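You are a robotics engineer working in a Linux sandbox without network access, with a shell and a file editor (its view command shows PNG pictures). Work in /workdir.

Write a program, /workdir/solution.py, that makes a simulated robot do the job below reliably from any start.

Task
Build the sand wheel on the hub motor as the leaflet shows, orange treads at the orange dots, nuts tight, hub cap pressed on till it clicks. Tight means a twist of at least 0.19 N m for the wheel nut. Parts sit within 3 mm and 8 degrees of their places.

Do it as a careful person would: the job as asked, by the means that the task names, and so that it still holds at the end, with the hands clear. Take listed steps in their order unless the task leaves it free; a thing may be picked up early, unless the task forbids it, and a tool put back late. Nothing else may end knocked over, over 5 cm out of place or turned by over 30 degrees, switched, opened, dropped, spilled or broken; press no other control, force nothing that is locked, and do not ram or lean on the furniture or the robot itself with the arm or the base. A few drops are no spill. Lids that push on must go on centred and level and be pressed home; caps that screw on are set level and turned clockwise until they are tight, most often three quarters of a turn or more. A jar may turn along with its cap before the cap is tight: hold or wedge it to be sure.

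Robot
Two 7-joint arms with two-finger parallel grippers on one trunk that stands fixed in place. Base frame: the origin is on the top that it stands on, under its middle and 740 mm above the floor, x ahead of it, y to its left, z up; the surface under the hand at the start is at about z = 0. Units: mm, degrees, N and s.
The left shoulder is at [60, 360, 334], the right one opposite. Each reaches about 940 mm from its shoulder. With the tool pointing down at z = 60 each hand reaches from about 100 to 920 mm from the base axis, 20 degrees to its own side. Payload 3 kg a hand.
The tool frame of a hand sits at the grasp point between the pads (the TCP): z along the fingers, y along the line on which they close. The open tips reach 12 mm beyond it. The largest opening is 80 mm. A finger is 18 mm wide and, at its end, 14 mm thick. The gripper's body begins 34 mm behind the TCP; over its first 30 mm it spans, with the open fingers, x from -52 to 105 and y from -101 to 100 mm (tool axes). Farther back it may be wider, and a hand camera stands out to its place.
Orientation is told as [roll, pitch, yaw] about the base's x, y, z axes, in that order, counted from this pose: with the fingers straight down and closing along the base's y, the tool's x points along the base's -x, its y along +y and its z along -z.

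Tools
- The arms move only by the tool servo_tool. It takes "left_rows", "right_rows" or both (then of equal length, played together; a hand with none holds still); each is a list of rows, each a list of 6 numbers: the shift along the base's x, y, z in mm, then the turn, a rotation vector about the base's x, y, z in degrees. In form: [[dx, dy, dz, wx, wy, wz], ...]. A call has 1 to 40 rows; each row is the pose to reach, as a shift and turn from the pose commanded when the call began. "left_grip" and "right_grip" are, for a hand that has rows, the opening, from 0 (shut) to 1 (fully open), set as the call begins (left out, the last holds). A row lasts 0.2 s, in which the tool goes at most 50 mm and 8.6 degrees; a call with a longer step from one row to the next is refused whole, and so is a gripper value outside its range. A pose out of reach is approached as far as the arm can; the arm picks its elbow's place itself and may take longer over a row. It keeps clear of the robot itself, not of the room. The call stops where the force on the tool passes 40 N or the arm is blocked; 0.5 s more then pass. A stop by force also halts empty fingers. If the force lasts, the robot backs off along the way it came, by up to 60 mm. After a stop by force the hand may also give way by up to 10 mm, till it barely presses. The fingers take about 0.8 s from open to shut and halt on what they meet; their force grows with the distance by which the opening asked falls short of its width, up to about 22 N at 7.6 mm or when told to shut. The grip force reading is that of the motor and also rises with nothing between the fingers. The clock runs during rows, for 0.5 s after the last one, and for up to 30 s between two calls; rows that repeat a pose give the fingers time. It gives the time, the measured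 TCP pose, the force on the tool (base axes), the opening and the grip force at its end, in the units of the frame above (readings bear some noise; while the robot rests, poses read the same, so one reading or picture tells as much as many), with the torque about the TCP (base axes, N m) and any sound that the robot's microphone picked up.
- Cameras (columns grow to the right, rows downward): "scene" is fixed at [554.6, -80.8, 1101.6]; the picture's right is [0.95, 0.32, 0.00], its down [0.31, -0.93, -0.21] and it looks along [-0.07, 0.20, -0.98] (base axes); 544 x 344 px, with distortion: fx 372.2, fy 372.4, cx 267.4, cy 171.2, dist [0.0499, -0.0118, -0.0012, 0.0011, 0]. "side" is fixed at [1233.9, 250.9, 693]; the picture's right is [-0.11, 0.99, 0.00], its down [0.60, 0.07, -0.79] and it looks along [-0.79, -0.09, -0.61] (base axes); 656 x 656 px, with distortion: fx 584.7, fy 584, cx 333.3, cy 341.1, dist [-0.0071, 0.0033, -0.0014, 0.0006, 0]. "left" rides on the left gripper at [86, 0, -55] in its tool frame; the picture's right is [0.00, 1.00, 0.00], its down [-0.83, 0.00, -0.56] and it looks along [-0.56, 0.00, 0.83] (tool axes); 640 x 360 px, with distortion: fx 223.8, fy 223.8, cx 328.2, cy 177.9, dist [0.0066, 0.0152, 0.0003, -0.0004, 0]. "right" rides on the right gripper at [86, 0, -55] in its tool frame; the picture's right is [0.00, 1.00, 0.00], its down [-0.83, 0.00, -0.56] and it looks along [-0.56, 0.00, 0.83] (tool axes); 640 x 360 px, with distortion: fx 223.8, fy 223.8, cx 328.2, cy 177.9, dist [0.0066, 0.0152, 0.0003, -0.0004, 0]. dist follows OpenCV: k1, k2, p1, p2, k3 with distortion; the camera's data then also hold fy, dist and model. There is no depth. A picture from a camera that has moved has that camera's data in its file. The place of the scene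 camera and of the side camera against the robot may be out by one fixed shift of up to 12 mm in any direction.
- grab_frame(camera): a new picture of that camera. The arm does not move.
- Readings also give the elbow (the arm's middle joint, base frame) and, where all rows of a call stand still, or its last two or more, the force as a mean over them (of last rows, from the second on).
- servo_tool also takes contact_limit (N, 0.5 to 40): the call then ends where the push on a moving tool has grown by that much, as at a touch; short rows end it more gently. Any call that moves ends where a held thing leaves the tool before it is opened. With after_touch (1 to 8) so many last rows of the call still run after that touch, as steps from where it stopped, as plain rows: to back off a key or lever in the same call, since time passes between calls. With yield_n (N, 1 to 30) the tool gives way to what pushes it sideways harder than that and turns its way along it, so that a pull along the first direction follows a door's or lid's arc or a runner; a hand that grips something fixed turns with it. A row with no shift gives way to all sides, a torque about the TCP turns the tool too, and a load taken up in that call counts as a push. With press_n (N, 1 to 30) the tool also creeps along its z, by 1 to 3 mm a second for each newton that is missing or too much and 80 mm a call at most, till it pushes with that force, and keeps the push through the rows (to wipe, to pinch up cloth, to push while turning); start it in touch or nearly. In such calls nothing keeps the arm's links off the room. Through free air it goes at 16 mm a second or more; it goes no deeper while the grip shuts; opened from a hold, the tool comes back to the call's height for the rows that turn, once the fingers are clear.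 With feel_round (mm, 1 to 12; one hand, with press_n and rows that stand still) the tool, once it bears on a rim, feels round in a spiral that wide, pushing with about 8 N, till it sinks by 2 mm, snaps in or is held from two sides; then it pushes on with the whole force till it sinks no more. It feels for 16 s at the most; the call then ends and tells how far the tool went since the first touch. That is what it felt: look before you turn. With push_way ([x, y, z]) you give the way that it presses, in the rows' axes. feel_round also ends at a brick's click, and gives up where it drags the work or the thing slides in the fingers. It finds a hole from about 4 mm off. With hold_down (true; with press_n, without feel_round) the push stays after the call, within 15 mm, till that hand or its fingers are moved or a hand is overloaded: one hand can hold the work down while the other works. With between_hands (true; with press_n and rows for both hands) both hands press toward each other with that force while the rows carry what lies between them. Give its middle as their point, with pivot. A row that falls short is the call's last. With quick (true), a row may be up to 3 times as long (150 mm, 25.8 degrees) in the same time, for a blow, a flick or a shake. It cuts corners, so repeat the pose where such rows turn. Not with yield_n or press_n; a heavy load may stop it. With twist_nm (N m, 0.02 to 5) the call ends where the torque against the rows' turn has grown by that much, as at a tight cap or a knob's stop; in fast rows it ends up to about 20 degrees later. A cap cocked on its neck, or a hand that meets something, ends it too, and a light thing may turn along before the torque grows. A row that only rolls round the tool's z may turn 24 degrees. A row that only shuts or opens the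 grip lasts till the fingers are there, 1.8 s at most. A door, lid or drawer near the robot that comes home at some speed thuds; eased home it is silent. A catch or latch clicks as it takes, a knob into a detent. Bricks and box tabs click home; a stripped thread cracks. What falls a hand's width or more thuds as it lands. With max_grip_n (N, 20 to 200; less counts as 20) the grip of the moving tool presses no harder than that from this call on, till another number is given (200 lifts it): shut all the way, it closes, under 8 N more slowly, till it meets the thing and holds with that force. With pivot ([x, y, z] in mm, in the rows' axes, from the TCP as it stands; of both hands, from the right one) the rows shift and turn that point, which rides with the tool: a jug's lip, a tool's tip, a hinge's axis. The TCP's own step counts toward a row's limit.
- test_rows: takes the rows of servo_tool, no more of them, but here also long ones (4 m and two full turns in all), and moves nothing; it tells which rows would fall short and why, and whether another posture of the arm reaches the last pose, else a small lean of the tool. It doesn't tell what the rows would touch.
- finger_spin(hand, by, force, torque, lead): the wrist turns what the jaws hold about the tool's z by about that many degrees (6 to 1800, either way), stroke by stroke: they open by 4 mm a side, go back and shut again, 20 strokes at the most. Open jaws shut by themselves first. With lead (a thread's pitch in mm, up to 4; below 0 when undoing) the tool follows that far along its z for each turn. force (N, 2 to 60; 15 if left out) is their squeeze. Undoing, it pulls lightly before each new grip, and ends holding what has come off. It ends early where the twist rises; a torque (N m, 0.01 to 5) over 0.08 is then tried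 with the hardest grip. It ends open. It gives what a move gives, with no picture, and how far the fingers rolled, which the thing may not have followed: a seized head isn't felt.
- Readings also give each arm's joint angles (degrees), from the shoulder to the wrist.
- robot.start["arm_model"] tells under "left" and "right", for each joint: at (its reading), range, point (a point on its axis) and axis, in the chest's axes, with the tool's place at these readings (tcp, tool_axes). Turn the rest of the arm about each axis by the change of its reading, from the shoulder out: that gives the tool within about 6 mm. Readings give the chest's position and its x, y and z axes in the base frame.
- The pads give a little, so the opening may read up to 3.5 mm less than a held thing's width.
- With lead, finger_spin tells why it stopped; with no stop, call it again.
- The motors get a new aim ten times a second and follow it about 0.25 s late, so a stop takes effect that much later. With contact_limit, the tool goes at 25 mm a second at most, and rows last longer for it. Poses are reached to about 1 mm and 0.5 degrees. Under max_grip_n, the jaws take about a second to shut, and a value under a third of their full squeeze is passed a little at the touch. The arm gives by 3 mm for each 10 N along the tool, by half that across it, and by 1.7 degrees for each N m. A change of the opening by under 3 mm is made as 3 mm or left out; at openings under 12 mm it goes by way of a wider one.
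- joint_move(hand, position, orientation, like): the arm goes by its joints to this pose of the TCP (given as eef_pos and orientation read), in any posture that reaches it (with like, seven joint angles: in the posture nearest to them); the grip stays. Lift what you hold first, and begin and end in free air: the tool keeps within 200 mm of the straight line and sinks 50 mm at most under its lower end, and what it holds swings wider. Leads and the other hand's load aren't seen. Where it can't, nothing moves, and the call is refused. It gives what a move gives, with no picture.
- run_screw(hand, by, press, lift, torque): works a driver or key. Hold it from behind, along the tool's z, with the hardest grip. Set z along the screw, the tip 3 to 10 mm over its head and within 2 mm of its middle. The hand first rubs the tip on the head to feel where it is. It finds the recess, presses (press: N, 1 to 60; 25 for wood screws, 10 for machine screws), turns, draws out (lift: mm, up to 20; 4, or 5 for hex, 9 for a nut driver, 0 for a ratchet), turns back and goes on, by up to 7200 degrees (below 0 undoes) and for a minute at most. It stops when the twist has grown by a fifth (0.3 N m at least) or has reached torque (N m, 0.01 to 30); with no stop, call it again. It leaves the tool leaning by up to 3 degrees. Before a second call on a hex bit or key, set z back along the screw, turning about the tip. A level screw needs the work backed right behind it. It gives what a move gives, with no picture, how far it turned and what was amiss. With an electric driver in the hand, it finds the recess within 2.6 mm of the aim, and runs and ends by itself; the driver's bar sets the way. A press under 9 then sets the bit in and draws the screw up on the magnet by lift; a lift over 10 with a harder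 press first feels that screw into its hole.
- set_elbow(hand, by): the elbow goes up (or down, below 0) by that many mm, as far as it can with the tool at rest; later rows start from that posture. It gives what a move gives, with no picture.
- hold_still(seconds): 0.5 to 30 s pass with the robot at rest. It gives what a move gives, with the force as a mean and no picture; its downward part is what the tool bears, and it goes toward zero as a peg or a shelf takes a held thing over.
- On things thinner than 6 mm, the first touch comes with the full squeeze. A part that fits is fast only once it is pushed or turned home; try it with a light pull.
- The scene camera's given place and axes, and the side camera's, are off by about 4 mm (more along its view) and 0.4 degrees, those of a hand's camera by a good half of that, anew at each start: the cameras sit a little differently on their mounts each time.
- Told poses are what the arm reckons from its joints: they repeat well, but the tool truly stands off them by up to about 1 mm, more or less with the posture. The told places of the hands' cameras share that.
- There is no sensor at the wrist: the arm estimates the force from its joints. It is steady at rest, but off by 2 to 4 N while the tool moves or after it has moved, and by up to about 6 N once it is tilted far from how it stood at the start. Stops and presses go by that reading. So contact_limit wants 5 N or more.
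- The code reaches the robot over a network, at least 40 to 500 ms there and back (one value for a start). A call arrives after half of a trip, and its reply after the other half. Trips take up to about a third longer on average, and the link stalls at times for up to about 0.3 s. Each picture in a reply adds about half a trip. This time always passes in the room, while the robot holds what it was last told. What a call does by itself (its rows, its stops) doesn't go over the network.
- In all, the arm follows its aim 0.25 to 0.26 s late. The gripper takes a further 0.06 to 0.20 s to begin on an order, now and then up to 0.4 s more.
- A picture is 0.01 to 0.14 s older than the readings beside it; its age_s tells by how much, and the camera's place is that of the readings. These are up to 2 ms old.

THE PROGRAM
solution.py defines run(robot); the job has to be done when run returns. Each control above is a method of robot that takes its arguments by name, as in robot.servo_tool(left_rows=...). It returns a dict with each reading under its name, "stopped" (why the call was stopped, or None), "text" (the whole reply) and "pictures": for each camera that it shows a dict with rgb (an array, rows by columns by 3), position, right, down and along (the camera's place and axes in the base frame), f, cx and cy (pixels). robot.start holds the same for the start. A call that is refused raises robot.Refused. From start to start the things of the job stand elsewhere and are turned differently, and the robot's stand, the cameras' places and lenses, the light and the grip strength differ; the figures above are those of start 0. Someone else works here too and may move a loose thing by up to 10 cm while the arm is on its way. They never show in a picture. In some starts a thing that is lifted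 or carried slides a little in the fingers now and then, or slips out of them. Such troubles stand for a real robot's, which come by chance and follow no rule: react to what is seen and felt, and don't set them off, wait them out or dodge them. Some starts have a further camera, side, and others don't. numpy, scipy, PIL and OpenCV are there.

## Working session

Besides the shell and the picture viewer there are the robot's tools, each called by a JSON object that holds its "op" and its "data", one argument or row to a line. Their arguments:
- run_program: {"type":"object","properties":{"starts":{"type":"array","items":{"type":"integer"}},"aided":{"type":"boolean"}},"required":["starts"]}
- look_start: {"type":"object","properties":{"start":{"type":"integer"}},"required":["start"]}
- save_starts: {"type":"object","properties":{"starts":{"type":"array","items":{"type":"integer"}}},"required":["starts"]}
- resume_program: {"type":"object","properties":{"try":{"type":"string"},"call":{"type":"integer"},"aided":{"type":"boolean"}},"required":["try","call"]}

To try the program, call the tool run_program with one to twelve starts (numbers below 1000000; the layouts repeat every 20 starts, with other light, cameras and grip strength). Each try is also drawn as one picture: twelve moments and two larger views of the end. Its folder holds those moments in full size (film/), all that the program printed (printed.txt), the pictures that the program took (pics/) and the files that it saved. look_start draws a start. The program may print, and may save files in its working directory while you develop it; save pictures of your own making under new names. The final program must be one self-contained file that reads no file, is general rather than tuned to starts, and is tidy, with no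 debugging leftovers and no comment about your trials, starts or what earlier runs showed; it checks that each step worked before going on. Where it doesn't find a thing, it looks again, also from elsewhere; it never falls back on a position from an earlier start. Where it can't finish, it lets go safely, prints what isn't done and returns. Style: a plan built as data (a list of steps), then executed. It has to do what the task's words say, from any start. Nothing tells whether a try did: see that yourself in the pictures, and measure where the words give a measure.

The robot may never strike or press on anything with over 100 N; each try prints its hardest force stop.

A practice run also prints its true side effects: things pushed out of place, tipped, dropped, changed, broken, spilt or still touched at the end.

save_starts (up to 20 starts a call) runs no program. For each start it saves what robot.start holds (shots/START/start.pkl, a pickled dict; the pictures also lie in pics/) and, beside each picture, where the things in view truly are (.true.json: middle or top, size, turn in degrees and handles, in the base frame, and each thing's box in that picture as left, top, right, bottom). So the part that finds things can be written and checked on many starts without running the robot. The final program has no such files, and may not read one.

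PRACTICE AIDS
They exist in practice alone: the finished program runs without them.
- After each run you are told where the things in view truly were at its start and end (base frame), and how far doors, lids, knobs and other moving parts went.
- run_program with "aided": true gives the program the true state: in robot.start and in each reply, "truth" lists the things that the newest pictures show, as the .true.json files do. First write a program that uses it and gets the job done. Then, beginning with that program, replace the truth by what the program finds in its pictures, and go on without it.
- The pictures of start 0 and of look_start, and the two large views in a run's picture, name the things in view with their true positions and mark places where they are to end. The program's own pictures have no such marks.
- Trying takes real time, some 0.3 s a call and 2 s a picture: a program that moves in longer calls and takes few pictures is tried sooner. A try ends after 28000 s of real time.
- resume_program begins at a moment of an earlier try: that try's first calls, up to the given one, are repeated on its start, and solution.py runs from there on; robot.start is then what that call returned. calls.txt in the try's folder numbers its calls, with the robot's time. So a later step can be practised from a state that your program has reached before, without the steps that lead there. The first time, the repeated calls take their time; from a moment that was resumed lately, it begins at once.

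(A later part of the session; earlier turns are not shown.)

```bash
cd /workdir && cat src/a_geom.py src/b_shapes.py
```

```text
"""Builds the sand wheel on the hub motor.

The hand cameras find each part by fitting its edges. A planner picks grasps and ways that touch
nothing else; a part that lies the wrong way up is passed from one hand to the other. PLAN, near
the end, lists the steps.
"""

import functools
import itertools
from dataclasses import dataclass

import cv2
import numpy as np
from scipy import ndimage
from scipy.linalg import block_diag
from scipy.spatial import ConvexHull, cKDTree
from scipy.spatial.transform import Rotation

# ---------------------------------------------------------------- poses
# A pose is a 4 x 4 matrix. Lengths are in mm, angles in degrees.

UP = np.array([0.0, 0.0, 1.0])
FINGERS_DOWN = np.diag([-1.0, 1.0, -1.0, 1.0])


def unit(v):
    v = np.asarray(v, float)
    return v / (np.linalg.norm(v, axis=-1, keepdims=True) + 1e-12)


def shift(x=0.0, y=0.0, z=0.0):
    pose = np.eye(4)
    pose[:3, 3] = x, y, z
    return pose


def turn(x=0.0, y=0.0, z=0.0):
    """The pose that turns by this rotation vector."""
    pose = np.eye(4)
    pose[:3, :3] = Rotation.from_rotvec([x, y, z], degrees=True).as_matrix()
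    return pose


def frame(origin, z, y):
    """The pose at origin with this z axis, and its y axis as near to y as can be."""
    z = unit(z)
    x = unit(np.cross(y, z))
    pose = shift(*origin)
    pose[:3, :3] = np.column_stack([x, np.cross(z, x), z])
    return pose


def inv(pose):
    out = np.eye(4)
    out[:3, :3] = pose[:3, :3].T
    out[:3, 3] = -pose[:3, :3].T @ pose[:3, 3]
    return out


def apply(pose, points):
    return np.asarray(points, float) @ pose[:3, :3].T + pose[:3, 3]


def between(a, b):
    """Shift and rotation vector from pose a to pose b, in the base's axes."""
    spin = Rotation.from_matrix(b[:3, :3] @ a[:3, :3].T).as_rotvec(degrees=True)
    return np.r_[b[:3, 3] - a[:3, 3], spin]


def stepped(pose, step):
    """The pose after a shift and turn in the base's axes; undoes between()."""
    out = turn(*step[3:]) @ pose
    out[:3, 3] = pose[:3, 3] + step[:3]
    return out


def apart(a, b):
    """Distance and angle between two poses."""
    step = between(a, b)
    return np.linalg.norm(step[:3]), np.linalg.norm(step[3:])


def angle(a, b):
    return np.degrees(np.arccos(np.clip(unit(a) @ unit(b), -1, 1)))


def lean(poses):
    """How far the fingers point from straight down."""
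    return np.degrees(np.arccos(np.clip(-poses[..., 2, 2], -1, 1)))


def over(place, yaw, pitch=0.0, back=0.0):
    """The tool pointing at a place from so far back; its camera looks toward yaw."""
    return shift(*place) @ turn(z=yaw) @ turn(y=pitch) @ FINGERS_DOWN @ shift(z=-back)


def heading(v):
    return np.degrees(np.arctan2(v[1], v[0]))


def wrap(degrees, period=360.0):
    return (degrees + period / 2) % period - period / 2


def polar(radius, degrees, z=0.0):
    a = np.radians(degrees)
    return np.stack(np.broadcast_arrays(radius * np.cos(a), radius * np.sin(a), z), -1).astype(float)


# ---------------------------------------------------------------- shapes

def solid(corners):
    """A convex solid as 14 planes (outward normal and offset)."""
    planes = np.unique(ConvexHull(corners).equations.round(4), axis=0)
    return planes[np.arange(14) % len(planes)]


def box(x0, x1, y0, y1, z0, z1):
    return np.array(list(itertools.product((x0, x1), (y0, y1), (z0, z1))), float)


def drum(radius, z0, z1, x=0.0, y=0.0):
    return np.vstack([polar(radius, np.arange(0, 360, 30), z) for z in (z0, z1)]) + [x, y, 0]


def moved(pose, solids):
    return solids @ inv(pose)


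def outside(solids, points):
    """How far each point lies outside the nearest of the solids."""
    if not len(solids):
        return np.full(np.shape(points)[:-1], np.inf)
    reach = points @ solids[..., :3].reshape(-1, 3).T + solids[..., 3].ravel()
    return reach.reshape(*reach.shape[:-1], *solids.shape[:2]).max(-1).min(-1)


def hidden(solids, points, eye, pared=0.4):
    """Which points the solids, pared down a little, hide from the eye."""
    if not len(solids) or not len(points):
        return np.zeros(len(points), bool)
    normals = solids[..., :3].reshape(-1, 3).T
    height = points @ normals + solids[..., 3].ravel() + pared
    rise = (eye - points) @ normals
    crossing = -height / np.where(np.abs(rise) < 1e-9, 1e-9, rise)
    form = (len(points), *solids.shape[:2])
    enter = np.where(rise < 0, crossing, 0.0).reshape(form).max(2)
    leave = np.where(rise >= 0, crossing, 1.0).reshape(form).min(2)
    return (leave > np.maximum(enter, 0)).any(1)


def edges_of(rings, pitch=2.5):
    """Points on the edges of a skin over stacked rings: place, direction, both faces' normals."""
    rings = np.asarray(rings, float)
    ahead = np.roll(rings, -1, 1)
    sides = unit(np.cross(ahead[1:] - rings[:-1], rings[1:] - ahead[:-1]))
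    caps = [unit(np.cross(r, np.roll(r, -1, 0)).sum(0)) + 0 * r for r in (rings[0], rings[-1])]
    faces = np.concatenate([-caps[0][None], sides, caps[1][None]])
    rows = []
    for starts, ends, one, other in ((rings, ahead, faces[:-1], faces[1:]),
                                     (rings[:-1], rings[1:], sides, np.roll(sides, 1, 1))):
        for a, b, n, m in zip(*(x.reshape(-1, 3) for x in (starts, ends, one, other))):
            count = max(1, round(np.linalg.norm(b - a) / pitch))
            rows += [[a + (b - a) * (i + 0.5) / count, unit(b - a), n, m] for i in range(count)]
    return np.array(rows)


def lathe(profile, x=0.0, y=0.0, sides=36):
    """Edges of a turned body; the profile (radius, z) runs up its outside, then inward."""
    around = np.arange(sides) * 360 / sides
    return edges_of([polar(r, around, z) + [x, y, 0] for r, z in profile])


def outline(corners, pitch=2.5):
    """Edges of a mark or a hole in a level face."""
    corners = np.asarray(corners, float)
    rows = []
    for a, b in zip(corners, np.roll(corners, -1, 0)):
        count = max(1, round(np.linalg.norm(b - a) / pitch))
        rows += [[a + (b - a) * (i + 0.5) / count, unit(b - a), UP, 0 * UP] for i in range(count)]
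    return np.array(rows)


def circle(radius, centre):
    sides = int(np.clip(radius * 2.5, 14, 120))
    radius /= np.cos(np.pi / sides)
    return outline(polar(radius, np.arange(sides) * 360 / sides) + centre, 99)


def spaced(points, pitch):
    """One of the points from each cube of this size."""
    return points[np.unique(np.round(points / pitch), axis=0, return_index=True)[1]]


def wires(block, pitch):
    """Points along the edges of a convex block."""
    pairs = {pair for face in ConvexHull(block).simplices for pair in itertools.combinations(sorted(face), 2)}
    return np.vstack([np.linspace(block[i], block[j], int(np.linalg.norm(block[i] - block[j]) / pitch) + 2)
                      for i, j in pairs])


class Body:
    """A thing as convex blocks, with dots on its edges: enough to tell how near two things come."""

    def __init__(self, blocks, dots):
        self.solids, self.dots = np.array([solid(block) for block in blocks]), dots
        self.low, self.high = np.vstack(blocks).min(0), np.vstack(blocks).max(0)
        self.middle, self.reach = (self.low + self.high) / 2, np.linalg.norm(self.high - self.low) / 2

    def gaps(self, poses, dots, enough):
        """How near these dots come, in each of their poses in this body's frame."""
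        places = dots @ poses[:, :3, :3].transpose(0, 2, 1) + poses[:, None, :3, 3]
        near = ((places > self.low - enough) & (places < self.high + enough)).all(2)
        gaps = np.full(near.shape, enough)
        gaps[near] = outside(self.solids, places[near])
        return gaps.min(1)


def blocks_body(*blocks, pitch=12.0):
    return Body(blocks, spaced(np.vstack([wires(block, pitch) for block in blocks]), pitch))


def clearance(body, poses, things, enough=10.0):
    """For each of a body's poses, how near it comes to the things (each a body and its pose)."""
    poses = np.reshape(poses, (-1, 4, 4))
    gaps = np.full(len(poses), enough)
    for other, place in things:
        there = inv(place) @ poses
        back = np.linalg.inv(there)
        near = (outside(body.solids, back[:, :3, :3] @ other.middle + back[:, :3, 3]) < other.reach + enough)
        near &= outside(other.solids, there[:, :3, :3] @ body.middle + there[:, :3, 3]) < body.reach + enough
        near = np.flatnonzero(near)
        for k in (near[i:i + 24] for i in range(0, len(near), 24)):
            gaps[k] = np.min([gaps[k], other.gaps(there[k], body.dots, enough),
                              body.gaps(back[k], other.dots, enough)], 0)
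    return gaps


class Shape(Body):
    """A part as its edges, which the cameras see, and as convex blocks, which fill it."""

    def __init__(self, edges, blocks, rests=(UP,), round_part=False, skin=None):
        self.points, self.tangents, self.one, self.other = np.concatenate(edges).transpose(1, 0, 2)
        self.sharp = np.sum(self.one * self.other, 1) < 0.85
        super().__init__(blocks, spaced(self.points, 5))
        self.rests, self.round_part = rests, round_part
        self.radius = np.linalg.norm(np.vstack(blocks), axis=1).max()
        self.corners = spaced(self.points[self.sharp], self.radius / 4)
        self.pitch = self.radius / 14
        span = np.arange(-14, 14.5) * self.pitch
        cells = np.stack(np.meshgrid(span, span, span), -1).reshape(-1, 3)
        depth = outside(self.solids, cells)
        self.filling = cells[depth < 0]
        self.skin = spaced(cells[(depth < -0.8) & (depth > -2.4)], 4) if skin is None else skin

    def resting(self, up):
        """Its pose on the floor z = 0, with this direction of its own pointing up."""
        pose = inv(frame(np.zeros(3), up, [0.3, 0.5, 0.81]))
        return shift(z=-(self.points @ unit(up)).min()) @ pose

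    def density(self, spread):
        """How full the space round its middle is, under a bell of this width."""
        bell = np.exp(-0.5 * np.sum((self.filling / spread) ** 2, 1))
        return bell.sum() * (self.pitch / spread / np.sqrt(2 * np.pi)) ** 3

    def differs(self, one, other):
        """By how many mm two poses differ, at the shape's ends."""
        ends = self.radius * (np.array([UP, -UP]) if self.round_part else np.vstack([np.eye(3), -np.eye(3)]))
        return np.linalg.norm(apply(one, ends) - apply(other, ends), axis=1).max()

    def seen(self, eye):
        """Which edge points show to an eye in the part's frame."""
        sight = unit(eye - self.points)
        one, other = np.sum(self.one * sight, 1), np.sum(self.other * sight, 1)
        shown = np.where(self.sharp, np.maximum(one, other) > 0.03, one * other < 0)
        shown[shown] = ~hidden(self.solids, self.points[shown], eye)
        return shown


# The kit's parts, each with z up as it sits in the wheel. A rim's origin is on its top face and
# its x axis runs through a stud hole; a tread's x axis points out of the wheel.

SLOT_RADIUS, STUD_RADIUS = 71.0, 44.0
TREAD_HALF, TAB_LENGTH = 24.8, 7.7
STUD_LENGTH = 74.5
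STUDS = (0, 120, 240)


def tread_shape():
    arc = np.linspace(-19, 19, 7)
    ring = np.vstack([polar(80, arc), polar(64, arc[::-1])]) - [SLOT_RADIUS, 0, 0]
    body = [ring + [0, 0, z] for z in (-TREAD_HALF, TREAD_HALF)]
    tab = [np.array([[-3, -13, z], [3, -13, z], [3, 13, z], [-3, 13, z]])
           for z in (-TREAD_HALF - TAB_LENGTH, -TREAD_HALF)]
    vee = np.array([[15.2, 0], [-9.3, 23.8], [-15.3, 23.8], [9.5, 0], [-15.3, -23.8], [-9.3, -23.8]])
    foot = np.c_[np.sqrt(80 ** 2 - vee[:, 0] ** 2) - SLOT_RADIUS, vee]
    crest = np.c_[17.8 - 0.006 * vee[:, 0] ** 2, vee]
    blocks = [np.vstack([b[[i, i + 2, 11 - i, 13 - i]] for b in body]) for i in (0, 2, 4)]
    blocks += [np.vstack([crest[k], np.c_[[5] * 4, vee[k]]]) for k in ([0, 1, 2, 3], [3, 4, 5, 0])]
    return Shape([edges_of(body), edges_of(tab), edges_of([foot, crest])], blocks + [np.vstack(tab)],
                 [UP, polar(1, 0), -UP, *polar(1, np.array([180, 71, -71]))])


def rim_shape(plate, boss, bore, height, slots):
    edges = [lathe([(82, -plate), (82, 0)], sides=120),
             lathe([(boss, 0), (boss, height), (bore, height), (bore, height - 0.01)])]
    for a in STUDS:
        edges += [circle(3.4, polar(STUD_RADIUS, a)), circle(12, polar(43, a + 60))]
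        edges += [circle(4, polar(57.7, a))] if slots else []
    slot = np.array([[-3.4, -13.4, 0], [3.4, -13.4, 0], [3.4, 13.4, 0], [-3.4, 13.4, 0]])
    edges += [outline(apply(turn(z=40 * i), slot + [SLOT_RADIUS, 0, 0])) for i in range(slots)]
    return Shape(edges, [drum(boss, 0, height), drum(82, -plate, -0.5)],
                 skin=polar(63, np.arange(0, 360, 4), -1.5))


def motor_shape():
    """Its origin is on the flange that the slotted rim comes to lie on."""
    studs = polar(STUD_RADIUS, np.array(STUDS))[:, :2]
    side = outline([[64.4, -52, -35.2], [64.4, 52, -35.2]])[:42]
    edges = [circle(54.5, np.zeros(3)), circle(10.6, 6.7 * UP)]
    edges += [side @ turn(z=a)[:3, :3] for a in range(0, 360, 90)]
    edges += [lathe([(2.9, 0), (2.9, STUD_LENGTH - 3), (1.5, STUD_LENGTH)], *xy, sides=16) for xy in studs]
    return Shape(edges, [drum(55, -44, -0.5), box(-65, 65, -65, 65, -46, -35.7)]
                 + [drum(3, 0, STUD_LENGTH, *xy) for xy in studs])


def turned_shape(profile, blocks):
    return Shape([lathe(profile, sides=30)], [drum(*block) for block in blocks], (UP, -UP, polar(1, 0)), True)


TREAD, MOTOR = tread_shape(), motor_shape()
SLOTTED_RIM, OUTER_RIM = rim_shape(8, 19.75, 12.5, 20, 9), rim_shape(10, 16, 11.5, 13, 0)
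NUT = turned_shape([(3.2, -11.49), (3.2, -11.5), (7.4, -11.5), (7.4, -0.6), (12.6, -0.6),
                    (12.6, 11.2), (3.2, 11.2), (3.2, 11.19)], [(7.4, -11.5, -0.6), (12.6, -0.6, 11.2)])
CAP = turned_shape([(10.2, -10.6), (10.2, -4.4), (16.15, -4.4), (16.15, 8.6), (13.8, 12)],
                   [(10.2, -10.6, -4.4), (16.15, -4.4, 11)])


# The hand, in the tool's frame. All but the fingers is drawn a little larger than it is.

def finger_blocks(gap):
    finger = np.vstack([box(-9, 9, 0, 14, 11, 12), box(-10.5, 10.5, 0, 26, -34, -24)])
    return [(finger + [0, gap / 2, 0]) * [1, side, 1] for side in (1, -1)]


FINGER_DOTS = spaced(wires(finger_blocks(0)[0], 3), 4)
HOUSING = [np.vstack([box(-22, 22, -103, 103, -33, -32), box(-33, 33, -103, 103, -100, -54)]),
           box(-54, -22, -19, 19, -86, -48), box(20, 107, -18, 18, -82, -40),
           drum(60, -265, -100), drum(87, -135, -105)]
HOUSING_DOTS = np.vstack([spaced(wires(block, 6), pitch) for block, pitch in zip(HOUSING, (18, 18, 14, 60, 45))])


@functools.lru_cache(maxsize=None)
def gripper(gap):
    """The hand's body at this opening, in whole mm; its first two solids are the fingers."""
    fingers = [(FINGER_DOTS + [0, gap / 2, 0]) * [1, side, 1] for side in (1, -1)]
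    return Body(finger_blocks(gap) + HOUSING, np.vstack(fingers + [HOUSING_DOTS]))
```

```bash
cd /workdir && cat src/c_view.py src/d_find.py
```

```text
# ---------------------------------------------------------------- pictures

class Mount:
    """What is learnt of a hand's camera."""

    def __init__(self):
        self.error = np.eye(4)      # how it really sits, from where it is told to be
        self.offset = np.zeros(3)   # the shift that makes this arm agree with the other one
        self.greys = []             # the colours in which it has shown the grey board


def sample(image, uv):
    """The image at these (column, row) places, of any array form."""
    flat = np.asarray(uv, np.float32).reshape(-1, 2)
    padded = np.zeros((len(flat) // 1000 + 1, 1000, 2), np.float32)
    padded.reshape(-1, 2)[:len(flat)] = flat
    values = cv2.remap(image, padded, None, cv2.INTER_LINEAR, borderMode=cv2.BORDER_REPLICATE)
    values = values.reshape(-1, *image.shape[2:])[:len(flat)]
    return values.reshape(uv.shape[:-1] + image.shape[2:]).astype(np.float32)


class View:
    """A picture without distortion, with its camera's pose."""

    def __init__(self, picture, mount, tool, gap):
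        self.f, self.centre = picture["f"], np.array([picture["cx"], picture["cy"]])
        lens = np.array([[self.f, 0, picture["cx"]], [0, self.f, picture["cy"]], [0, 0, 1]])
        real = lens.copy()
        real[1, 1] = picture.get("fy", self.f)
        self.size = np.array(picture["rgb"].shape[1::-1])
        maps = cv2.initUndistortRectifyMap(real, np.array(picture.get("dist", np.zeros(5)), float),
                                           None, lens, tuple(self.size), cv2.CV_32FC1)
        flat = cv2.remap(picture["rgb"], *maps, cv2.INTER_CUBIC, borderMode=cv2.BORDER_REPLICATE)
        self.rgb = cv2.GaussianBlur(flat, (0, 0), 0.6)
        self.told = frame(picture["position"] + mount.offset, picture["along"], picture["down"])
        self.mount, self.tints = mount, None
        self.screens = moved(tool, gripper(round(gap)).solids[:2])
        self.clear = np.ones(self.rgb.shape[:2], np.uint8)
        for block in finger_blocks(gap):
            shade = cv2.convexHull(self.project(apply(tool, block)).round().astype(np.int32))
            cv2.fillConvexPoly(self.clear, shade, 0)
            cv2.polylines(self.clear, [shade], True, 0, 12)

    @property
    def pose(self):
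        return self.told @ self.mount.error

    @property
    def eye(self):
        return self.pose[:3, 3]

    def project(self, points):
        local = apply(inv(self.pose), points)
        return local[..., :2] / np.maximum(local[..., 2:], 1.0) * self.f + self.centre

    def inside(self, uv, border=3):
        return ((uv > border) & (uv < self.size - 1 - border)).all(-1)

    def edge_offsets(self, uv, normals, reach):
        """Along each normal: how many pixels off the likeliest edge is, and how plain it is."""
        steps = np.arange(-np.ceil(reach) - 2, np.ceil(reach) + 2.1, 0.5)
        line = uv[:, None] + steps[:, None] * normals[:, None]
        beside = normals[:, None, ::-1] * [-1.2, 1.2]
        colours = sum(sample(self.rgb, line + k * beside) for k in (-1, 0, 1)) / 3
        change = np.linalg.norm(colours[:, 2:] - colours[:, :-2], axis=2)
        level = colours[:, 1:-1].mean(2)
        plain = change / (change + 4 + 0.07 * level)
        peak = (change[:, 1:-1] >= change[:, :-2]) & (change[:, 1:-1] > change[:, 2:])
        merit = peak * plain[:, 1:-1] ** 2 * np.exp(-0.5 * (steps[2:-2] / reach) ** 2)
        rows, best = np.arange(len(uv)), merit.argmax(1) + 1
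        before, top, after = (change[rows, best + k] for k in (-1, 0, 1))
        fine = np.clip(0.5 * (before - after) / np.minimum(before - 2 * top + after, -1e-6), -1, 1)
        return steps[best + 1] + 0.5 * fine, plain[rows, best] * (merit.max(1) > 0)

    def match(self, shape, pose, reach, screens=()):
        """The shape's visible edge points, their normals in the picture and the edges found."""
        eye = self.eye
        shown = shape.seen(apply(inv(pose), eye))
        points = apply(pose, shape.points[shown])
        uv = self.project(points)
        along = self.project(points + 0.5 * shape.tangents[shown] @ pose[:3, :3].T) - uv
        scale = self.f / np.linalg.norm(points - eye, axis=1)
        keep = self.inside(uv) & (np.linalg.norm(along, axis=1) > 0.12 * scale)
        keep &= ~hidden(self.screens, points, eye) & ~hidden(screens, points, eye)
        normals = unit(along[keep])[:, ::-1] * [-1, 1]
        if not keep.any():
            return points[keep], normals, np.zeros(0), np.zeros(0)
        return points[keep], normals, *self.edge_offsets(uv[keep], normals, reach)

    def slopes(self, points, normals):
        """Pixels along each normal for each mm that its point moves, in the camera's axes."""
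        local = apply(inv(self.pose), points)
        depth = local[:, 2:]
        return local, np.c_[normals, -np.sum(normals * local[:, :2], 1) / depth[:, 0]] * self.f / depth


def fit(shape, pose, views, reaches=(5, 3, 2, 1.5, 1, 1), give=(30, 30), screens=(), mount=None):
    """Shift and turn a shape until its edges lie on those in the views.

    give holds how far (mm, degrees) it is expected to stray, as two numbers or as a covariance.
    With mount, the seat of the views' camera is fitted along with it.
    Returns the pose and the share of its edges that were found there."""
    start = pose
    spread = np.diag(np.repeat(give, 3) ** 2.0) if np.ndim(give) == 1 else give
    stiff = np.linalg.inv(block_diag(spread, np.diag(np.repeat((2.5, 0.3) if mount else (1e-4, 1e-4), 3) ** 2)))
    for reach in reaches:
        slopes, offsets, weights = [], [], []
        for view in views:
            points, normals, offset, plain = view.match(shape, pose, reach, screens)
            local, own = view.slopes(points, normals)
            pull = own @ view.pose[:3, :3].T
            slopes.append(np.c_[pull, np.radians(np.cross(points - pose[:3, 3], pull)),
                                -own, -np.radians(np.cross(local, own))])
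            offsets.append(offset)
            weights.append(plain ** 2)
        slope, offset, weight = (np.concatenate(x) for x in (slopes, offsets, weights))
        strayed = np.r_[between(start, pose), between(np.eye(4), mount.error if mount else np.eye(4))]
        step = np.zeros(12)
        for _ in range(3):
            trust = 0.3 * weight / (1 + ((offset - slope @ step) / (0.5 * reach)) ** 2) / reach ** 2
            step = np.linalg.solve(slope.T * trust @ slope + stiff, slope.T * trust @ offset - stiff @ strayed)
        pose = stepped(pose, step[:6])
        if mount:
            mount.error = stepped(mount.error, step[6:])
    found = np.sqrt(weight) * np.exp(-0.5 * ((offset - slope @ step) / 0.8) ** 2)
    return pose, found.sum() / (len(found) + 10)


# ---------------------------------------------------------------- finding things

ORANGE, BLACK, RED, BRASS, BLUE = range(5)
CELL = 3.0
SURE = 0.3      # the score from which a fitted part is believed


def ramp(value, none, full):
    return np.clip((value - none) / (full - none), 0, 1)


def board_grey(view, board, top):
    """The colour that the grey board has in the light and shade at each pixel."""
    small = cv2.resize(view.rgb.astype(np.float32), None, fx=0.25, fy=0.25, interpolation=cv2.INTER_AREA)
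    u, v = np.meshgrid(np.arange(1.5, view.size[0], 4), np.arange(1.5, view.size[1], 4))
    rays = np.stack([u - view.centre[0], v - view.centre[1], 0 * u + view.f], -1) @ view.pose[:3, :3].T
    places = view.eye + rays * (top - view.eye[2]) / np.minimum(rays[..., 2:], -1e-6)
    neutral = (np.ptp(small, axis=2) < 0.3 * small.max(2)) & (view.clear[::4, ::4] > 0)
    on_board = neutral & (outside(board, places) < 1)
    grey = usual = np.median(view.mount.greys or [np.full(3, 125.0)], axis=0)
    if on_board.sum() > 100:
        grey = np.percentile(small[on_board], 60, axis=0)
        view.mount.greys.append(grey)
        grey = grey * np.clip(grey.mean(), 0.65 * usual.mean(), 1.3 * usual.mean()) / grey.mean()
    lit, light = small.mean(2) / grey.mean(), np.ones_like(u)
    for _ in range(3):
        plain = on_board & (lit > 0.68 * light) & (lit < 1.4)
        light = (ndimage.gaussian_filter(lit * plain, 4) + 0.02) / (ndimage.gaussian_filter(1.0 * plain, 4) + 0.02)
    return (cv2.resize(np.minimum(light, 1.1), tuple(view.size))[..., None] * grey).astype(np.float32)


def tints(view, board, top):
    """For each pixel, how orange, black, red, brassy and blue it is, from 0 to 255."""
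    r, g, b = np.moveaxis(view.rgb / board_grey(view, board, top) + 0.02, 2, 0)
    warm, yellow, bright = np.log(r / g), np.log(g / b), np.maximum(r, np.maximum(g, b))
    orange = ramp(warm, 0.27, 0.4) * ramp(yellow / np.maximum(warm, 0.1), 0.55, 0.8)
    red = ramp(warm, 0.45, 0.7) * ramp(yellow / np.maximum(warm, 0.1), 0.7, 0.5)
    black = ramp(bright, 0.75, 0.55) * ramp(np.abs(r - g), 0.12, 0.07) * ramp(np.abs(g - b), 0.2, 0.12)
    brass = ramp(yellow, 0.35, 0.55) * ramp(warm, 0.45, 0.3) * ramp(warm, -0.2, -0.08)
    blue = ramp(warm + yellow, -0.15, -0.35)
    return (255 * np.dstack([orange, black, red, brass, blue])).astype(np.uint8)


def find_discs(view, radius, height, most=4):
    """The likeliest middles of level discs of this size."""
    xs, ys = np.arange(0, 1000, 2.0), np.arange(-300, 400, 2.0)
    uv = view.project(np.stack([*np.meshgrid(xs, ys), np.full((len(ys), len(xs)), height)], -1))
    flat = sample(view.rgb, uv)
    dx, dy = cv2.Sobel(flat, cv2.CV_32F, 1, 0), cv2.Sobel(flat, cv2.CV_32F, 0, 1)
    norm = ((dx * dx + dy * dy).sum(2) + 3000) / np.maximum(view.inside(uv), 1e-6)
    span = np.arange(-radius // 2 - 5, radius // 2 + 6) * 2.0
    x, y = np.meshgrid(span, span)
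    ring, twice = np.exp(-0.5 * ((np.hypot(x, y) - radius) / 2.5) ** 2), 2 * np.arctan2(y, x)
    votes = (cv2.filter2D((dx * dx - dy * dy).sum(2) / norm, -1, ring * np.cos(twice))
             + cv2.filter2D(2 * (dx * dy).sum(2) / norm, -1, ring * np.sin(twice)))
    rows, columns = np.nonzero(votes == ndimage.maximum_filter(votes, 15))
    best = np.argsort(-votes[rows, columns])[:most]
    return np.c_[xs[columns[best]], ys[rows[best]], np.full(len(best), height)]


def find_level(shape, radius, height, view, headings=range(0, 120, 10)):
    """Poses and scores, best first, of a rim or of the motor standing level."""
    found = []
    for middle in find_discs(view, radius, height):
        guesses = [fit(shape, shift(*middle) @ turn(z=a), [view], (4, 2, 1), level(4, 5)) for a in headings]
        found.append(fit(shape, max(guesses, key=lambda guess: guess[1])[0], [view], give=level(4, 5, 4)))
    return sorted(found, key=lambda guess: -guess[1])


def level(slide, swing, rise=1.5, lean=0.7):
    """How a thing that rests on a level face may stray."""
    return np.diag(np.array([slide, slide, rise, lean, lean, swing], float) ** 2)


class Hull:
    """The cells of a box of space that show in each tint from wherever they are seen."""

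    def __init__(self, views, low, high, taken):
        self.low = np.array(low, float)
        form = np.ceil((np.array(high) - self.low) / CELL).astype(int)
        self.cells = np.moveaxis(np.indices(form, np.float32), 0, -1) * np.float32(CELL) + np.float32(low)
        self.shares, self.filled = np.zeros((*form, 4), np.float16), np.zeros(form, bool)
        for first in range(0, form[0], 20):
            slab = slice(first, first + 20)
            self.shares[slab] = self.vote(views, self.cells[slab])
            self.filled[slab] = self.shares[slab].sum(3) > 0.72
        self.drop(taken)

    @staticmethod
    def vote(views, cells):
        """Each cell's share of each tint, over the views that show it; near ones count more."""
        votes, weight = np.zeros((*cells.shape[:3], 4)), np.zeros(cells.shape[:3])
        count = np.zeros(cells.shape[:3], int)
        for view in views:
            uv = view.project(cells)
            shown = view.inside(uv)
            shown[shown] = sample(view.clear, uv[shown]) > 0.5
            near = 1e4 / np.sum((cells[shown] - view.eye) ** 2, 1)
            votes[shown] += near[:, None] * sample(view.tints, uv[shown])[:, :BLUE] / 255
            weight[shown] += near
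            count += shown
        return votes / (weight[..., None] + 1e-9) * (count >= min(3, len(views)))[..., None]

    def of(self, kind):
        """The filled cells that have this kind's tints."""
        return self.filled & (self.shares[..., list(kind.tints)].sum(3) > 0.5)

    def drop(self, covers):
        cells = self.cells[self.filled]
        self.filled[self.filled] = ~np.concatenate([covers(some) for some in np.array_split(cells, 12)])

    def seed(self, kind):
        """The middle of the densest lump of this kind's tint, and its bulk against the kind's."""
        cells = (self.filled & (self.shares[..., kind.tints[0]] > 0.5)).astype(np.float32)
        spread = 0.45 * kind.shape.radius / CELL
        lump = (ndimage.gaussian_filter(cells, spread, mode="constant")
                - ndimage.gaussian_filter(cells, 2 * spread, mode="constant", truncate=2.5))
        peak = np.unravel_index(lump.argmax(), lump.shape)
        whole = kind.shape.density(spread * CELL) - kind.shape.density(2 * spread * CELL)
        return self.cells[peak].astype(float), lump[peak] / whole

    def settle(self, kind, seed, floor=None):
        """Poses near the seed, best first, in which the shape lies snugly within the hull.

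        With the height of a floor, only poses in which it rests on that."""
        first = np.maximum(((seed - self.low) / CELL).astype(int) - 22, 0)
        cells = np.pad(self.of(kind)[tuple(slice(i, i + 45) for i in first)], 4)
        depth = ndimage.distance_transform_edt(~cells) - ndimage.distance_transform_edt(cells)
        depth = ndimage.gaussian_filter(CELL * (depth - 0.5 * np.sign(depth)), 0.6)
        fields = np.stack([depth, *np.gradient(depth, CELL)], -1)
        ups = kind.shape.rests if floor is not None else [up for up in itertools.product((-1, 0, 1), repeat=3) if any(up)]
        spins = np.array([(turn(z=a) @ inv(frame(np.zeros(3), up, [0.3, 0.5, 0.81])))[:3, :3]
                          for up in ups for a in range(0, 360, 30)])
        places, damping = np.tile(seed, (len(spins), 1)), np.repeat([1.0, 0.1], 3)
        if floor is not None:
            places[:, 2] = floor - (kind.shape.corners @ spins[:, 2].T).min(0)
            damping[2:5] = 1e6
        for _ in range(14):
            arms = kind.shape.corners @ spins.transpose(0, 2, 1)
            index = (arms + places[:, None] - self.low) / CELL - first + 4
            nearest = np.clip(np.round(index).astype(int), 0, np.array(depth.shape) - 1)
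            values = fields[nearest[..., 0], nearest[..., 1], nearest[..., 2]]
            normal = values[..., 1:]
            off = values[..., 0] + CELL * np.sum(normal * (index - nearest), 2)
            trust = np.where(off > 0, 1.0, 0.35) / (1 + (off / 4) ** 2)
            slope = np.concatenate([normal, np.radians(np.cross(arms, normal))], 2)
            weighted = (slope * trust[..., None]).transpose(0, 2, 1)
            step = -np.linalg.solve(weighted @ slope + np.diag(damping), weighted @ off[..., None])[..., 0]
            places += step[:, :3]
            spins = Rotation.from_rotvec(step[:, 3:], degrees=True).as_matrix() @ spins
        poses = np.tile(np.eye(4), (len(spins), 1, 1))
        poses[:, :3, :3], poses[:, :3, 3] = spins, places
        cost = (np.where(off > 0, 1.0, 0.35) * np.log1p((off / 2.5) ** 2)).mean(1)
        best = []
        for i in np.argsort(cost + 9 * (np.linalg.norm(places - seed, axis=1) > 0.7 * kind.shape.radius)):
            if len(best) < len(spins) // 8 and all(kind.shape.differs(poses[i], other) > 7 for other in best):
                best.append(poses[i])
        return best


def tint_share(kind, pose, views, screens=()):
    """How much of the shape's skin shows in the tints that it has."""
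    if not kind.tints:
        return 1.0
    shape, right, total = kind.shape, 0.0, 5.0
    for view in views:
        points = apply(pose, shape.skin)
        uv = view.project(points)
        shown = view.inside(uv) & ~hidden(shape.solids, shape.skin, apply(inv(pose), view.eye), 2.5)
        shown &= (sample(view.clear, uv) > 0.5) & ~hidden(screens, points, view.eye)
        tint = np.where(shape.skin[shown, 2] < 0, kind.tints[-1], kind.tints[0])
        right += sample(view.tints, uv[shown])[np.arange(len(tint)), tint].sum() / 255
        total += len(tint)
    return right / total


def nearest_views(views, place, most=5):
    showing = [v for v in views if v.inside(v.project(place), 10) and sample(v.clear, v.project(place)) > 0.5]
    return sorted(showing, key=lambda view: np.linalg.norm(view.eye - place))[:most]


def identify(kind, guesses, views, screens):
    """The pose, near one of the guesses, that agrees best with the views, and its score."""
    views = nearest_views(views, guesses[0][:3, 3], 6)
    found = [(guess, 0.0) for guess in guesses]
    for most, number, reaches in ((99, 3, (4, 2, 1.2)), (8, 6, (3, 2, 1.5, 1)), (2, 6, (2, 1.5, 1, 1))):
        fitted = [fit(kind.shape, pose, views[:number], reaches, (4, 6), screens) for pose, _ in found[:most] if views]
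        scored = [(pose, score * tint_share(kind, pose, views[:number], screens)) for pose, score in fitted]
        found = sorted(scored, key=lambda guess: -guess[1]) or found
    return found[0]


def find_parts(wanted, views, low, high, taken, screens, floor):
    """Up to the wanted number of each kind within a box of space, as (kind, pose, score)."""
    if not wanted:
        return []
    hull, found = Hull(views, low, high, taken), []
    for kind, number in wanted.items():
        good, filled = [], hull.filled.copy()
        for _ in range(2 * number + 3):
            seed, bulk = hull.seed(kind)
            if bulk < 0.3 or len(good) >= number:
                break
            known = np.concatenate([screens] + [moved(pose, k.shape.solids) for k, pose, _ in found + good])
            pose, score = identify(kind, hull.settle(kind, seed, floor(seed)) + hull.settle(kind, seed), views, known)
            hull.drop(lambda cells: np.linalg.norm(cells - seed, axis=1) < 0.5 * kind.shape.radius)
            if score > SURE and outside(known, apply(pose, kind.shape.skin)).min() > -3:
                good.append((kind, pose, score))
                hull.drop(lambda cells: outside(moved(pose, kind.shape.solids), cells) < 4)
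        hull.filled = filled
        for _, pose, score in good:
            found.append((kind, pose, score))
            hull.drop(lambda cells: outside(moved(pose, kind.shape.solids), cells) < 6)
    return found
```

```bash
cd /workdir && cat src/e_arm.py src/f_bench.py
```

```text
# ---------------------------------------------------------------- arms

class Trouble(Exception):
    """A step did not work; the text says what was seen or felt."""


class Kinematics:
    """One arm's joints, worked out for many poses at once, with the elbow kept up."""

    def __init__(self, start, side):
        model = start["arm_model"][side]
        chest = shift(*start["chest position"])
        chest[:3, :3] = np.transpose(start["chest axes"])
        tool = shift(*model["tcp"])
        tool[:3, :3] = np.transpose(model["tool_axes"])
        self.tool = frame(apply(chest, tool[:3, 3]), (chest @ tool)[:3, 2], (chest @ tool)[:3, 1])
        self.points = apply(chest, model["point"])
        self.axes = unit(np.array(model["axis"]) @ chest[:3, :3].T)
        self.at = np.array(model["at"], float)
        self.low, self.high = np.array(model["range"], float).T
        self.shoulder = self.points[0]

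    def forward(self, joints):
        """Tool poses, and each joint's point and axis."""
        joints = np.atleast_2d(joints)
        n = len(joints)
        spin, offset = np.tile(np.eye(3), (n, 1, 1)), np.zeros((n, 3))
        points, axes = np.zeros((n, 7, 3)), np.zeros((n, 7, 3))
        for j in range(7):
            axes[:, j] = spin @ self.axes[j]
            points[:, j] = spin @ self.points[j] + offset
            spin = spin @ Rotation.from_rotvec(
                np.outer(joints[:, j] - self.at[j], self.axes[j]), degrees=True).as_matrix()
            offset = points[:, j] - spin @ self.points[j]
        poses = np.tile(np.eye(4), (n, 1, 1))
        poses[:, :3, :3] = spin @ self.tool[:3, :3]
        poses[:, :3, 3] = spin @ self.tool[:3, 3] + offset
        return poses, points, axes

    def solve(self, poses):
        """Joint angles for tool poses, and the degrees left to the nearest joint's end."""
        poses = np.asarray(poses).reshape(-1, 4, 4)
        joints = np.tile(self.at, (len(poses), 1))
        joints[:, [2, 4]] = 0
        wrist = poses[:, :3, 3] - 200 * poses[:, :3, 2] - self.shoulder
        bearing = np.degrees(np.arctan2(wrist[:, 1], wrist[:, 0]))
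        first = heading(self.tool[:3, 3] - self.shoulder)
        joints[:, 0] += wrap(bearing - first) * np.sign(self.axes[0, 2])
        now, _, axes = self.forward(joints)
        quat = Rotation.from_matrix(now[:, :3, :3].transpose(0, 2, 1) @ poses[:, :3, :3]).as_quat()
        sense = np.sign(np.sum(axes[:, 6] * now[:, :3, 2], 1))
        joints[:, 6] += sense * 2 * np.degrees(np.arctan2(quat[:, 2], quat[:, 3]))
        free = [0, 1, 3, 4, 5, 6]
        for _ in range(25):
            now, points, axes = self.forward(joints)
            spin = Rotation.from_matrix(poses[:, :3, :3] @ now[:, :3, :3].transpose(0, 2, 1))
            error = np.c_[(poses[:, :3, 3] - now[:, :3, 3]) / 300, spin.as_rotvec()]
            lever = np.cross(axes, now[:, None, :3, 3] - points) / 300
            slope = np.concatenate([lever, axes], 2)[:, free]
            step = np.linalg.solve(slope @ slope.transpose(0, 2, 1) + 1e-3 * np.eye(6),
                                   slope @ error[..., None])[..., 0]
            step *= np.minimum(1, 0.35 / (np.abs(step).max(1, keepdims=True) + 1e-9))
            joints[:, free] += np.degrees(step)
        middle = (self.low + self.high) / 2
        joints = middle + wrap(joints - middle)
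        margin = np.minimum(joints - self.low, self.high - joints).min(1)
        return joints, np.where(np.abs(error).max(1) < 0.004, margin, -180.0)


def line(start, goal, pace=45.0):
    """Rows along a straight way, of at most pace mm each."""
    far, turned = apart(start, goal)
    n = int(max(1, np.ceil(far / pace), np.ceil(turned / 8)))
    return [stepped(start, between(start, goal) * (i + 1) / n) for i in range(n)]


class Hand:
    """One arm with its gripper and camera, and the part that it holds."""

    def __init__(self, robot, side, home):
        self.robot, self.side, self.home = robot, side, home
        self.arm, self.mount = Kinematics(robot.start, side), Mount()
        self.load, self.grasp, self.heard = None, None, ""
        self.read(robot.start)
        self.aim = self.pose

    def read(self, reply):
        side = self.side
        self.pose = shift(*(reply[side + "_eef_pos"] + self.mount.offset))
        told = Rotation.from_euler("xyz", reply[side + "_orientation"], degrees=True)
        self.pose[:3, :3] = told.as_matrix() @ FINGERS_DOWN[:3, :3]
        self.reply, self.gap = reply, reply[side + "_finger_gap"]
        self.heard += str(reply.get("heard", ""))
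        if self.load:
            self.load.pose = self.pose @ inv(self.grasp)

    def call(self, tool, **arguments):
        """Use one of the robot's tools. Tells why it was stopped, if it was."""
        try:
            self.read(getattr(self.robot, tool)(**arguments))
        except self.robot.Refused as refusal:
            raise Trouble(f"{tool} was refused: {refusal}")
        self.aim = self.pose
        return self.reply["stopped"]

    def rows(self, poses):
        return {self.side + "_rows": [between(self.aim, pose).tolist() for pose in poses]}

    def play(self, poses, gap=None, **options):
        """Run through these poses, one a row. Tells why it was stopped, if it was."""
        if gap is not None:
            options[self.side + "_grip"] = float(np.clip(gap / 80, 0, 1))
        for first in range(0, len(poses), 40):
            some = poses[first:first + 40]
            stop = self.call("servo_tool", **self.rows(some), **options)
            if stop:
                return stop
            far, turned = apart(self.pose, some[-1])
            if far < 2 and turned < 1.5:
                self.aim = some[-1]
        return None

    def move(self, goal, pace=45.0, **options):
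        """Go straight to a pose."""
        return self.play(line(self.aim, goal, pace) + [goal], **options)

    def set_gap(self, gap):
        self.play([self.aim] * 5, gap)

    def sweep(self, start, goal):
        """Rows along the way that the joints allow, kept from sagging between the two poses."""
        far, turned = apart(start, goal)
        if turned < 20 and np.linalg.norm((goal - start)[:2, 3]) < 150:
            return line(start, goal) if far + turned > 0.1 else []
        joints, margin = self.arm.solve([start, goal])
        if margin.min() < -90:
            return line(start, goal)
        parts = np.linspace(0, 1, 241)
        way = self.arm.forward(joints[0] + np.outer(parts, joints[1] - joints[0]))[0]
        way[:, 2, 3] = np.maximum(way[:, 2, 3], start[2, 3] + parts * (goal[2, 3] - start[2, 3]))
        way[0], way[-1] = start, goal
        rows = [start]
        for before, pose in zip(way, way[1:]):
            far, turned = apart(rows[-1], pose)
            if far > 45 or turned > 8.2:
                rows.append(before)
        return rows[1:] + [goal]

    def reaches(self, poses):
        """Ask the robot whether the arm can run through these poses."""
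        some = np.unique(np.linspace(0, len(poses) - 1, 40).round().astype(int))
        try:
            return "every row is in reach" in self.robot.test_rows(**self.rows([poses[i] for i in some]))["text"]
        except self.robot.Refused:
            return False

    def straighten(self):
        """Bring the arm back to its plain posture, with the tool where it is, if it has strayed far."""
        plain, margin = self.arm.solve(self.pose)
        if margin[0] > 0 and np.abs(plain[0] - self.reply[self.side + "_joint angles"]).max() > 70:
            self.call("joint_move", hand=self.side, position=list(self.reply[self.side + "_eef_pos"]),
                      orientation=list(self.reply[self.side + "_orientation"]), like=plain[0].tolist())

    def look(self):
        self.call("grab_frame", camera=self.side)
        return View(self.reply["pictures"][self.side], self.mount, self.pose, self.gap)


# ---------------------------------------------------------------- the kit and the bench

STAND_OFF = 55.0    # from how far back the fingers come to a part, and how far they leave it


class Grasps:
    """Tool poses in a part's frame, with the width gripped, a cost, and whether they can seat it.

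    A family is a spot between the pads' middles, the line on which they close, the width there, a
    cost, and how far the fingers may lean when the part is seated (below 0: it can't be)."""

    def __init__(self, shape, families, tilts=range(0, 360, 15), depths=(0, 4)):
        rows = []
        for (spot, closing, width, cost, most), tilt, depth in itertools.product(families, tilts, depths):
            along = -UP if abs(closing[2]) < 0.5 else polar(1, 0)
            pose = frame(spot, along, closing) @ turn(y=tilt) @ shift(z=-3 - depth)
            rows.append((pose, width, cost + depth / 3, lean(pose) < most + 1))
        poses, widths, costs, seating = (np.array(column) for column in zip(*rows))
        free = np.zeros(len(rows), bool)
        for width in set(widths):
            some = widths == width
            free[some] = clearance(gripper(round(width + 4)), poses[some], [(shape, np.eye(4))], 1.0) > 0
        self.poses, self.widths, self.costs, self.seating = poses[free], widths[free], costs[free], seating[free]


def tread_grasps():
    families = []
    for sign in (1, -1):
        for z, cost, most in ((14, 0, 30), (0, 1, -1), (-14, 0.5, -1)):
            families.append(((4.6, 0, z), sign * polar(1, 90), 52.2, cost + 0.5, most))
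        for a, z, cost, most in ((0, 14, 0, 30), (0, -14, 0, -1), (9.5, 0, 1, -1), (8, -9, 1, -1),
                                 (8, 9, 1, -1), (-9, -17, 1.5, -1), (-9, 17, 1.5, -1)):
            families.append((polar(76.1, a, z) - [SLOT_RADIUS, 0, 0], sign * polar(1, a), 25.8, cost, most))
        families.append(((0, 0, -TAB_LENGTH / 2), sign * UP, 2 * TREAD_HALF + TAB_LENGTH, 3, -1))
    return Grasps(TREAD, families)


def round_grasps(shape, spots, every=20, **options):
    """Grasps across a part's axis; a spot is a height, and the rest of a family."""
    return Grasps(shape, [((0, 0, z), polar(1, a), *rest) for z, *rest in spots
                          for a in range(every // 2, 360, every)], **options)


@dataclass(eq=False)
class Kind:
    name: str
    count: int
    shape: Shape
    tints: tuple
    grasps: Grasps = None
    symmetry: int = 360     # turned by so many degrees, it sits in the wheel as well
    entry: float = 0.0      # the height over its seat at which it begins to engage,
    home: float = 0.0       # below which it may be let go,
    deepest: float = 0.0    # down to which it is pushed,
    rest: float = 0.0       # and at which it then rests


TREAD_GRASPS = tread_grasps()
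HUB = Kind("hub motor", 1, MOTOR, ())
WHITE_RIM = Kind("slotted rim", 1, SLOTTED_RIM, (),
                 round_grasps(SLOTTED_RIM, [(19, 39.5, 0, 0)], 20, tilts=[0], depths=[0]), 120, 74.5, 16, 4, 0)
BLUE_RIM = Kind("outer rim", 1, OUTER_RIM, (BLUE,),
                round_grasps(OUTER_RIM, [(11, 32.5, 0, 0)], 30, tilts=[0], depths=[0]), 120, 22, 5, -3, 0)
ORANGE_TREAD = Kind("orange tread", 3, TREAD, (ORANGE,), TREAD_GRASPS, 360, TAB_LENGTH, 4.2, -2, 0)
BLACK_TREAD = Kind("black tread", 6, TREAD, (BLACK,), TREAD_GRASPS, 360, TAB_LENGTH, 4.2, -2, 0)
WHEEL_NUT = Kind("wheel nut", 3, NUT, (BLACK, BRASS), round_grasps(
    NUT, [(11, 25, 0, 15), (5.3, 25, 0.5, -1), (-11, 14.8, 0.5, -1), (-14, 14.8, 1, -1)], depths=[0]),
    30, 10, 9, 3, 6.5)
HUB_CAP = Kind("hub cap", 1, CAP, (RED,), round_grasps(
    CAP, [(9.5, 32, 0, 45), (3, 32, 0.5, -1), (-3, 32, 0.5, -1), (-7, 32, 1, -1)], depths=[0]),
    5, 6.5, 4.5, -1, 1.8)
RIMS, SMALL_PARTS = (WHITE_RIM, BLUE_RIM), (ORANGE_TREAD, HUB_CAP, BLACK_TREAD, WHEEL_NUT)


@dataclass(eq=False)
class Part:
    kind: Kind
    pose: np.ndarray
    step: object = None     # the step that has seated it; None while it is loose

    @property
    def place(self):
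        return self.pose[:3, 3]


# In the base frame: the table, the robot's own feet, and the side of the table where the leaflet stands.
TABLE = Body([box(-400, 1500, -900, 900, -200, 0)], np.zeros((1, 3)))
FEET = blocks_body(drum(57, 0, 30, 3, 0), drum(47, 0, 125, 3, 0), drum(26, 0, 900, 3, 0),
                   *(block for y in (360, -360) for block in (
                       drum(80, 0, 140, 60, y), drum(66, 0, 400, 60, y), box(-95, 30, y - 92, y + 92, 0, 60))), pitch=25)
LEAFLET = blocks_body(np.array([(x, y, z) for x, front in ((110, -150), (250, -138), (650, -138), (770, -165))
                                for y, z in ((front, 0), (front - 155, 272), (-430, 0), (-430, 272))], float), pitch=40)

# From the board's foot under the motor's axis: the board and the holders on it.
FLANGE_HEIGHT, BOARD_TOP = 57.0, 11.0
BOARD = Body([box(-356, 356, -138, 180, -5, BOARD_TOP)], box(-356, 356, -138, 180, 0, BOARD_TOP))
HOLDERS = [(blocks_body(box(-w, w, -d, d, BOARD_TOP, 20), pitch=6), shift(x, y))
           for w, d, xs, y in ((20, 13, (-320, -237, -154, 154, 237, 320), 76), (20, 13, (154, 237, 320), 142),
                               (2, 2, (-255, -195, -135), 142), (21, 21, (-320,), 144)) for x in xs]
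WHOLE_WHEEL = blocks_body(drum(93, FLANGE_HEIGHT, 146), pitch=6)


class Bench:
    """Where the parts are."""

    def __init__(self):
        self.parts, self.board = [], None

    def of(self, *kinds):
        return [part for part in self.parts if part.kind in kinds]

    def loose(self, *kinds):
        return [part for part in self.of(*(kinds or RIMS + SMALL_PARTS)) if part.step is None]

    def missing(self, kinds=RIMS + SMALL_PARTS):
        counts = {kind: kind.count - len(self.of(kind)) for kind in kinds}
        return {kind: count for kind, count in counts.items() if count > 0}

    def bodies(self, *without):
        return [(part.kind.shape, part.pose) for part in self.parts if part not in without]

    def things(self, *without):
        """All that a hand could touch, but these parts."""
        things = [(body, np.eye(4)) for body in (TABLE, FEET, LEAFLET)] + self.bodies(*without)
        if self.board is not None:
            things += [(BOARD, self.board)] + [(body, self.board @ place) for body, place in HOLDERS]
        return things

    def screens(self, *without):
        """The solids that may hide a part from a camera."""
        return np.concatenate([FEET.solids] + [moved(pose, body.solids) for body, pose in self.bodies(*without)])

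    def floor(self, place):
        """The height of the table, the board or the wheel under a place."""
        solids = np.concatenate([moved(self.board, BOARD.solids)] + [
            moved(part.pose, part.kind.shape.solids) for part in self.of(HUB, *RIMS)])
        heights = np.arange(np.floor(place[2]), 0, -1.0)
        below = heights[outside(solids, np.c_[np.tile(place[:2], (len(heights), 1)), heights]) < 0.6]
        return below[0] if len(below) else 0.0

    def free_spots(self, part):
        """Level spots with room round them for a part and a hand, the roomiest first."""
        spots = np.array([(x, y, 0.0) for x in range(-240, 301, 30) for y in (*range(-90, 141, 30), 235, 255)])
        spots = apply(self.board, spots[np.linalg.norm(spots, axis=1) > 150 + part.kind.shape.radius])
        spots[:, 2] = [self.floor(spot + 12 * UP) for spot in spots]
        holders = np.concatenate([moved(self.board @ place, body.solids) for body, place in HOLDERS])
        room = np.minimum(outside(self.screens(part), spots + 8 * UP), outside(holders, spots + 5 * UP) + 15)
        order = np.argsort(-np.minimum(room, 100) + 0.05 * np.linalg.norm(spots - part.place, axis=1))
        return spots[order[room[order] > part.kind.shape.radius + 20]]

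    def take_stock(self, views, low, high):
        """Check the loose parts in a box of space against the views, and look there for the missing ones."""
        for part in self.loose():
            if (low < part.place).all() and (part.place < high).all() and len(nearest_views(views, part.place)) > 2:
                part.pose, score = identify(part.kind, [part.pose], views, self.screens(part))
                if score < SURE:
                    self.parts.remove(part)
        for kind in self.missing(RIMS):
            self.find_rim(kind, views)
        screens, board = self.screens(), moved(self.board, BOARD.solids)
        found = find_parts(self.missing(SMALL_PARTS), views, low, high,
                           lambda cells: (outside(screens, cells) < 4) | (outside(board, cells) < 0),
                           screens, self.floor)
        self.parts += [Part(kind, upright(pose)) for kind, pose, _ in found]

    def find_rim(self, kind, views):
        found = []
        for view in views:
            guesses = [pose for pose, _ in find_level(kind.shape, 82, BOARD_TOP + 9, view)
                       if outside(self.screens(), pose[:3, 3]) > 20]
            found += [identify(kind, [pose], views, self.screens()) for pose in guesses[:2]]
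            if found and max(score for _, score in found) > SURE + 0.15:
                break
        pose, score = max(found, key=lambda guess: guess[1], default=(None, 0))
        if score > SURE:
            self.parts.append(Part(kind, upright(pose, 1.5)))


def upright(pose, within=4.0):
    """The pose with its z axis made plumb, if it nearly is."""
    for up in (UP, -UP):
        if angle(pose[:3, 2], up) < within:
            return frame(pose[:3, 3], up, pose[:3, 1])
    return pose
```

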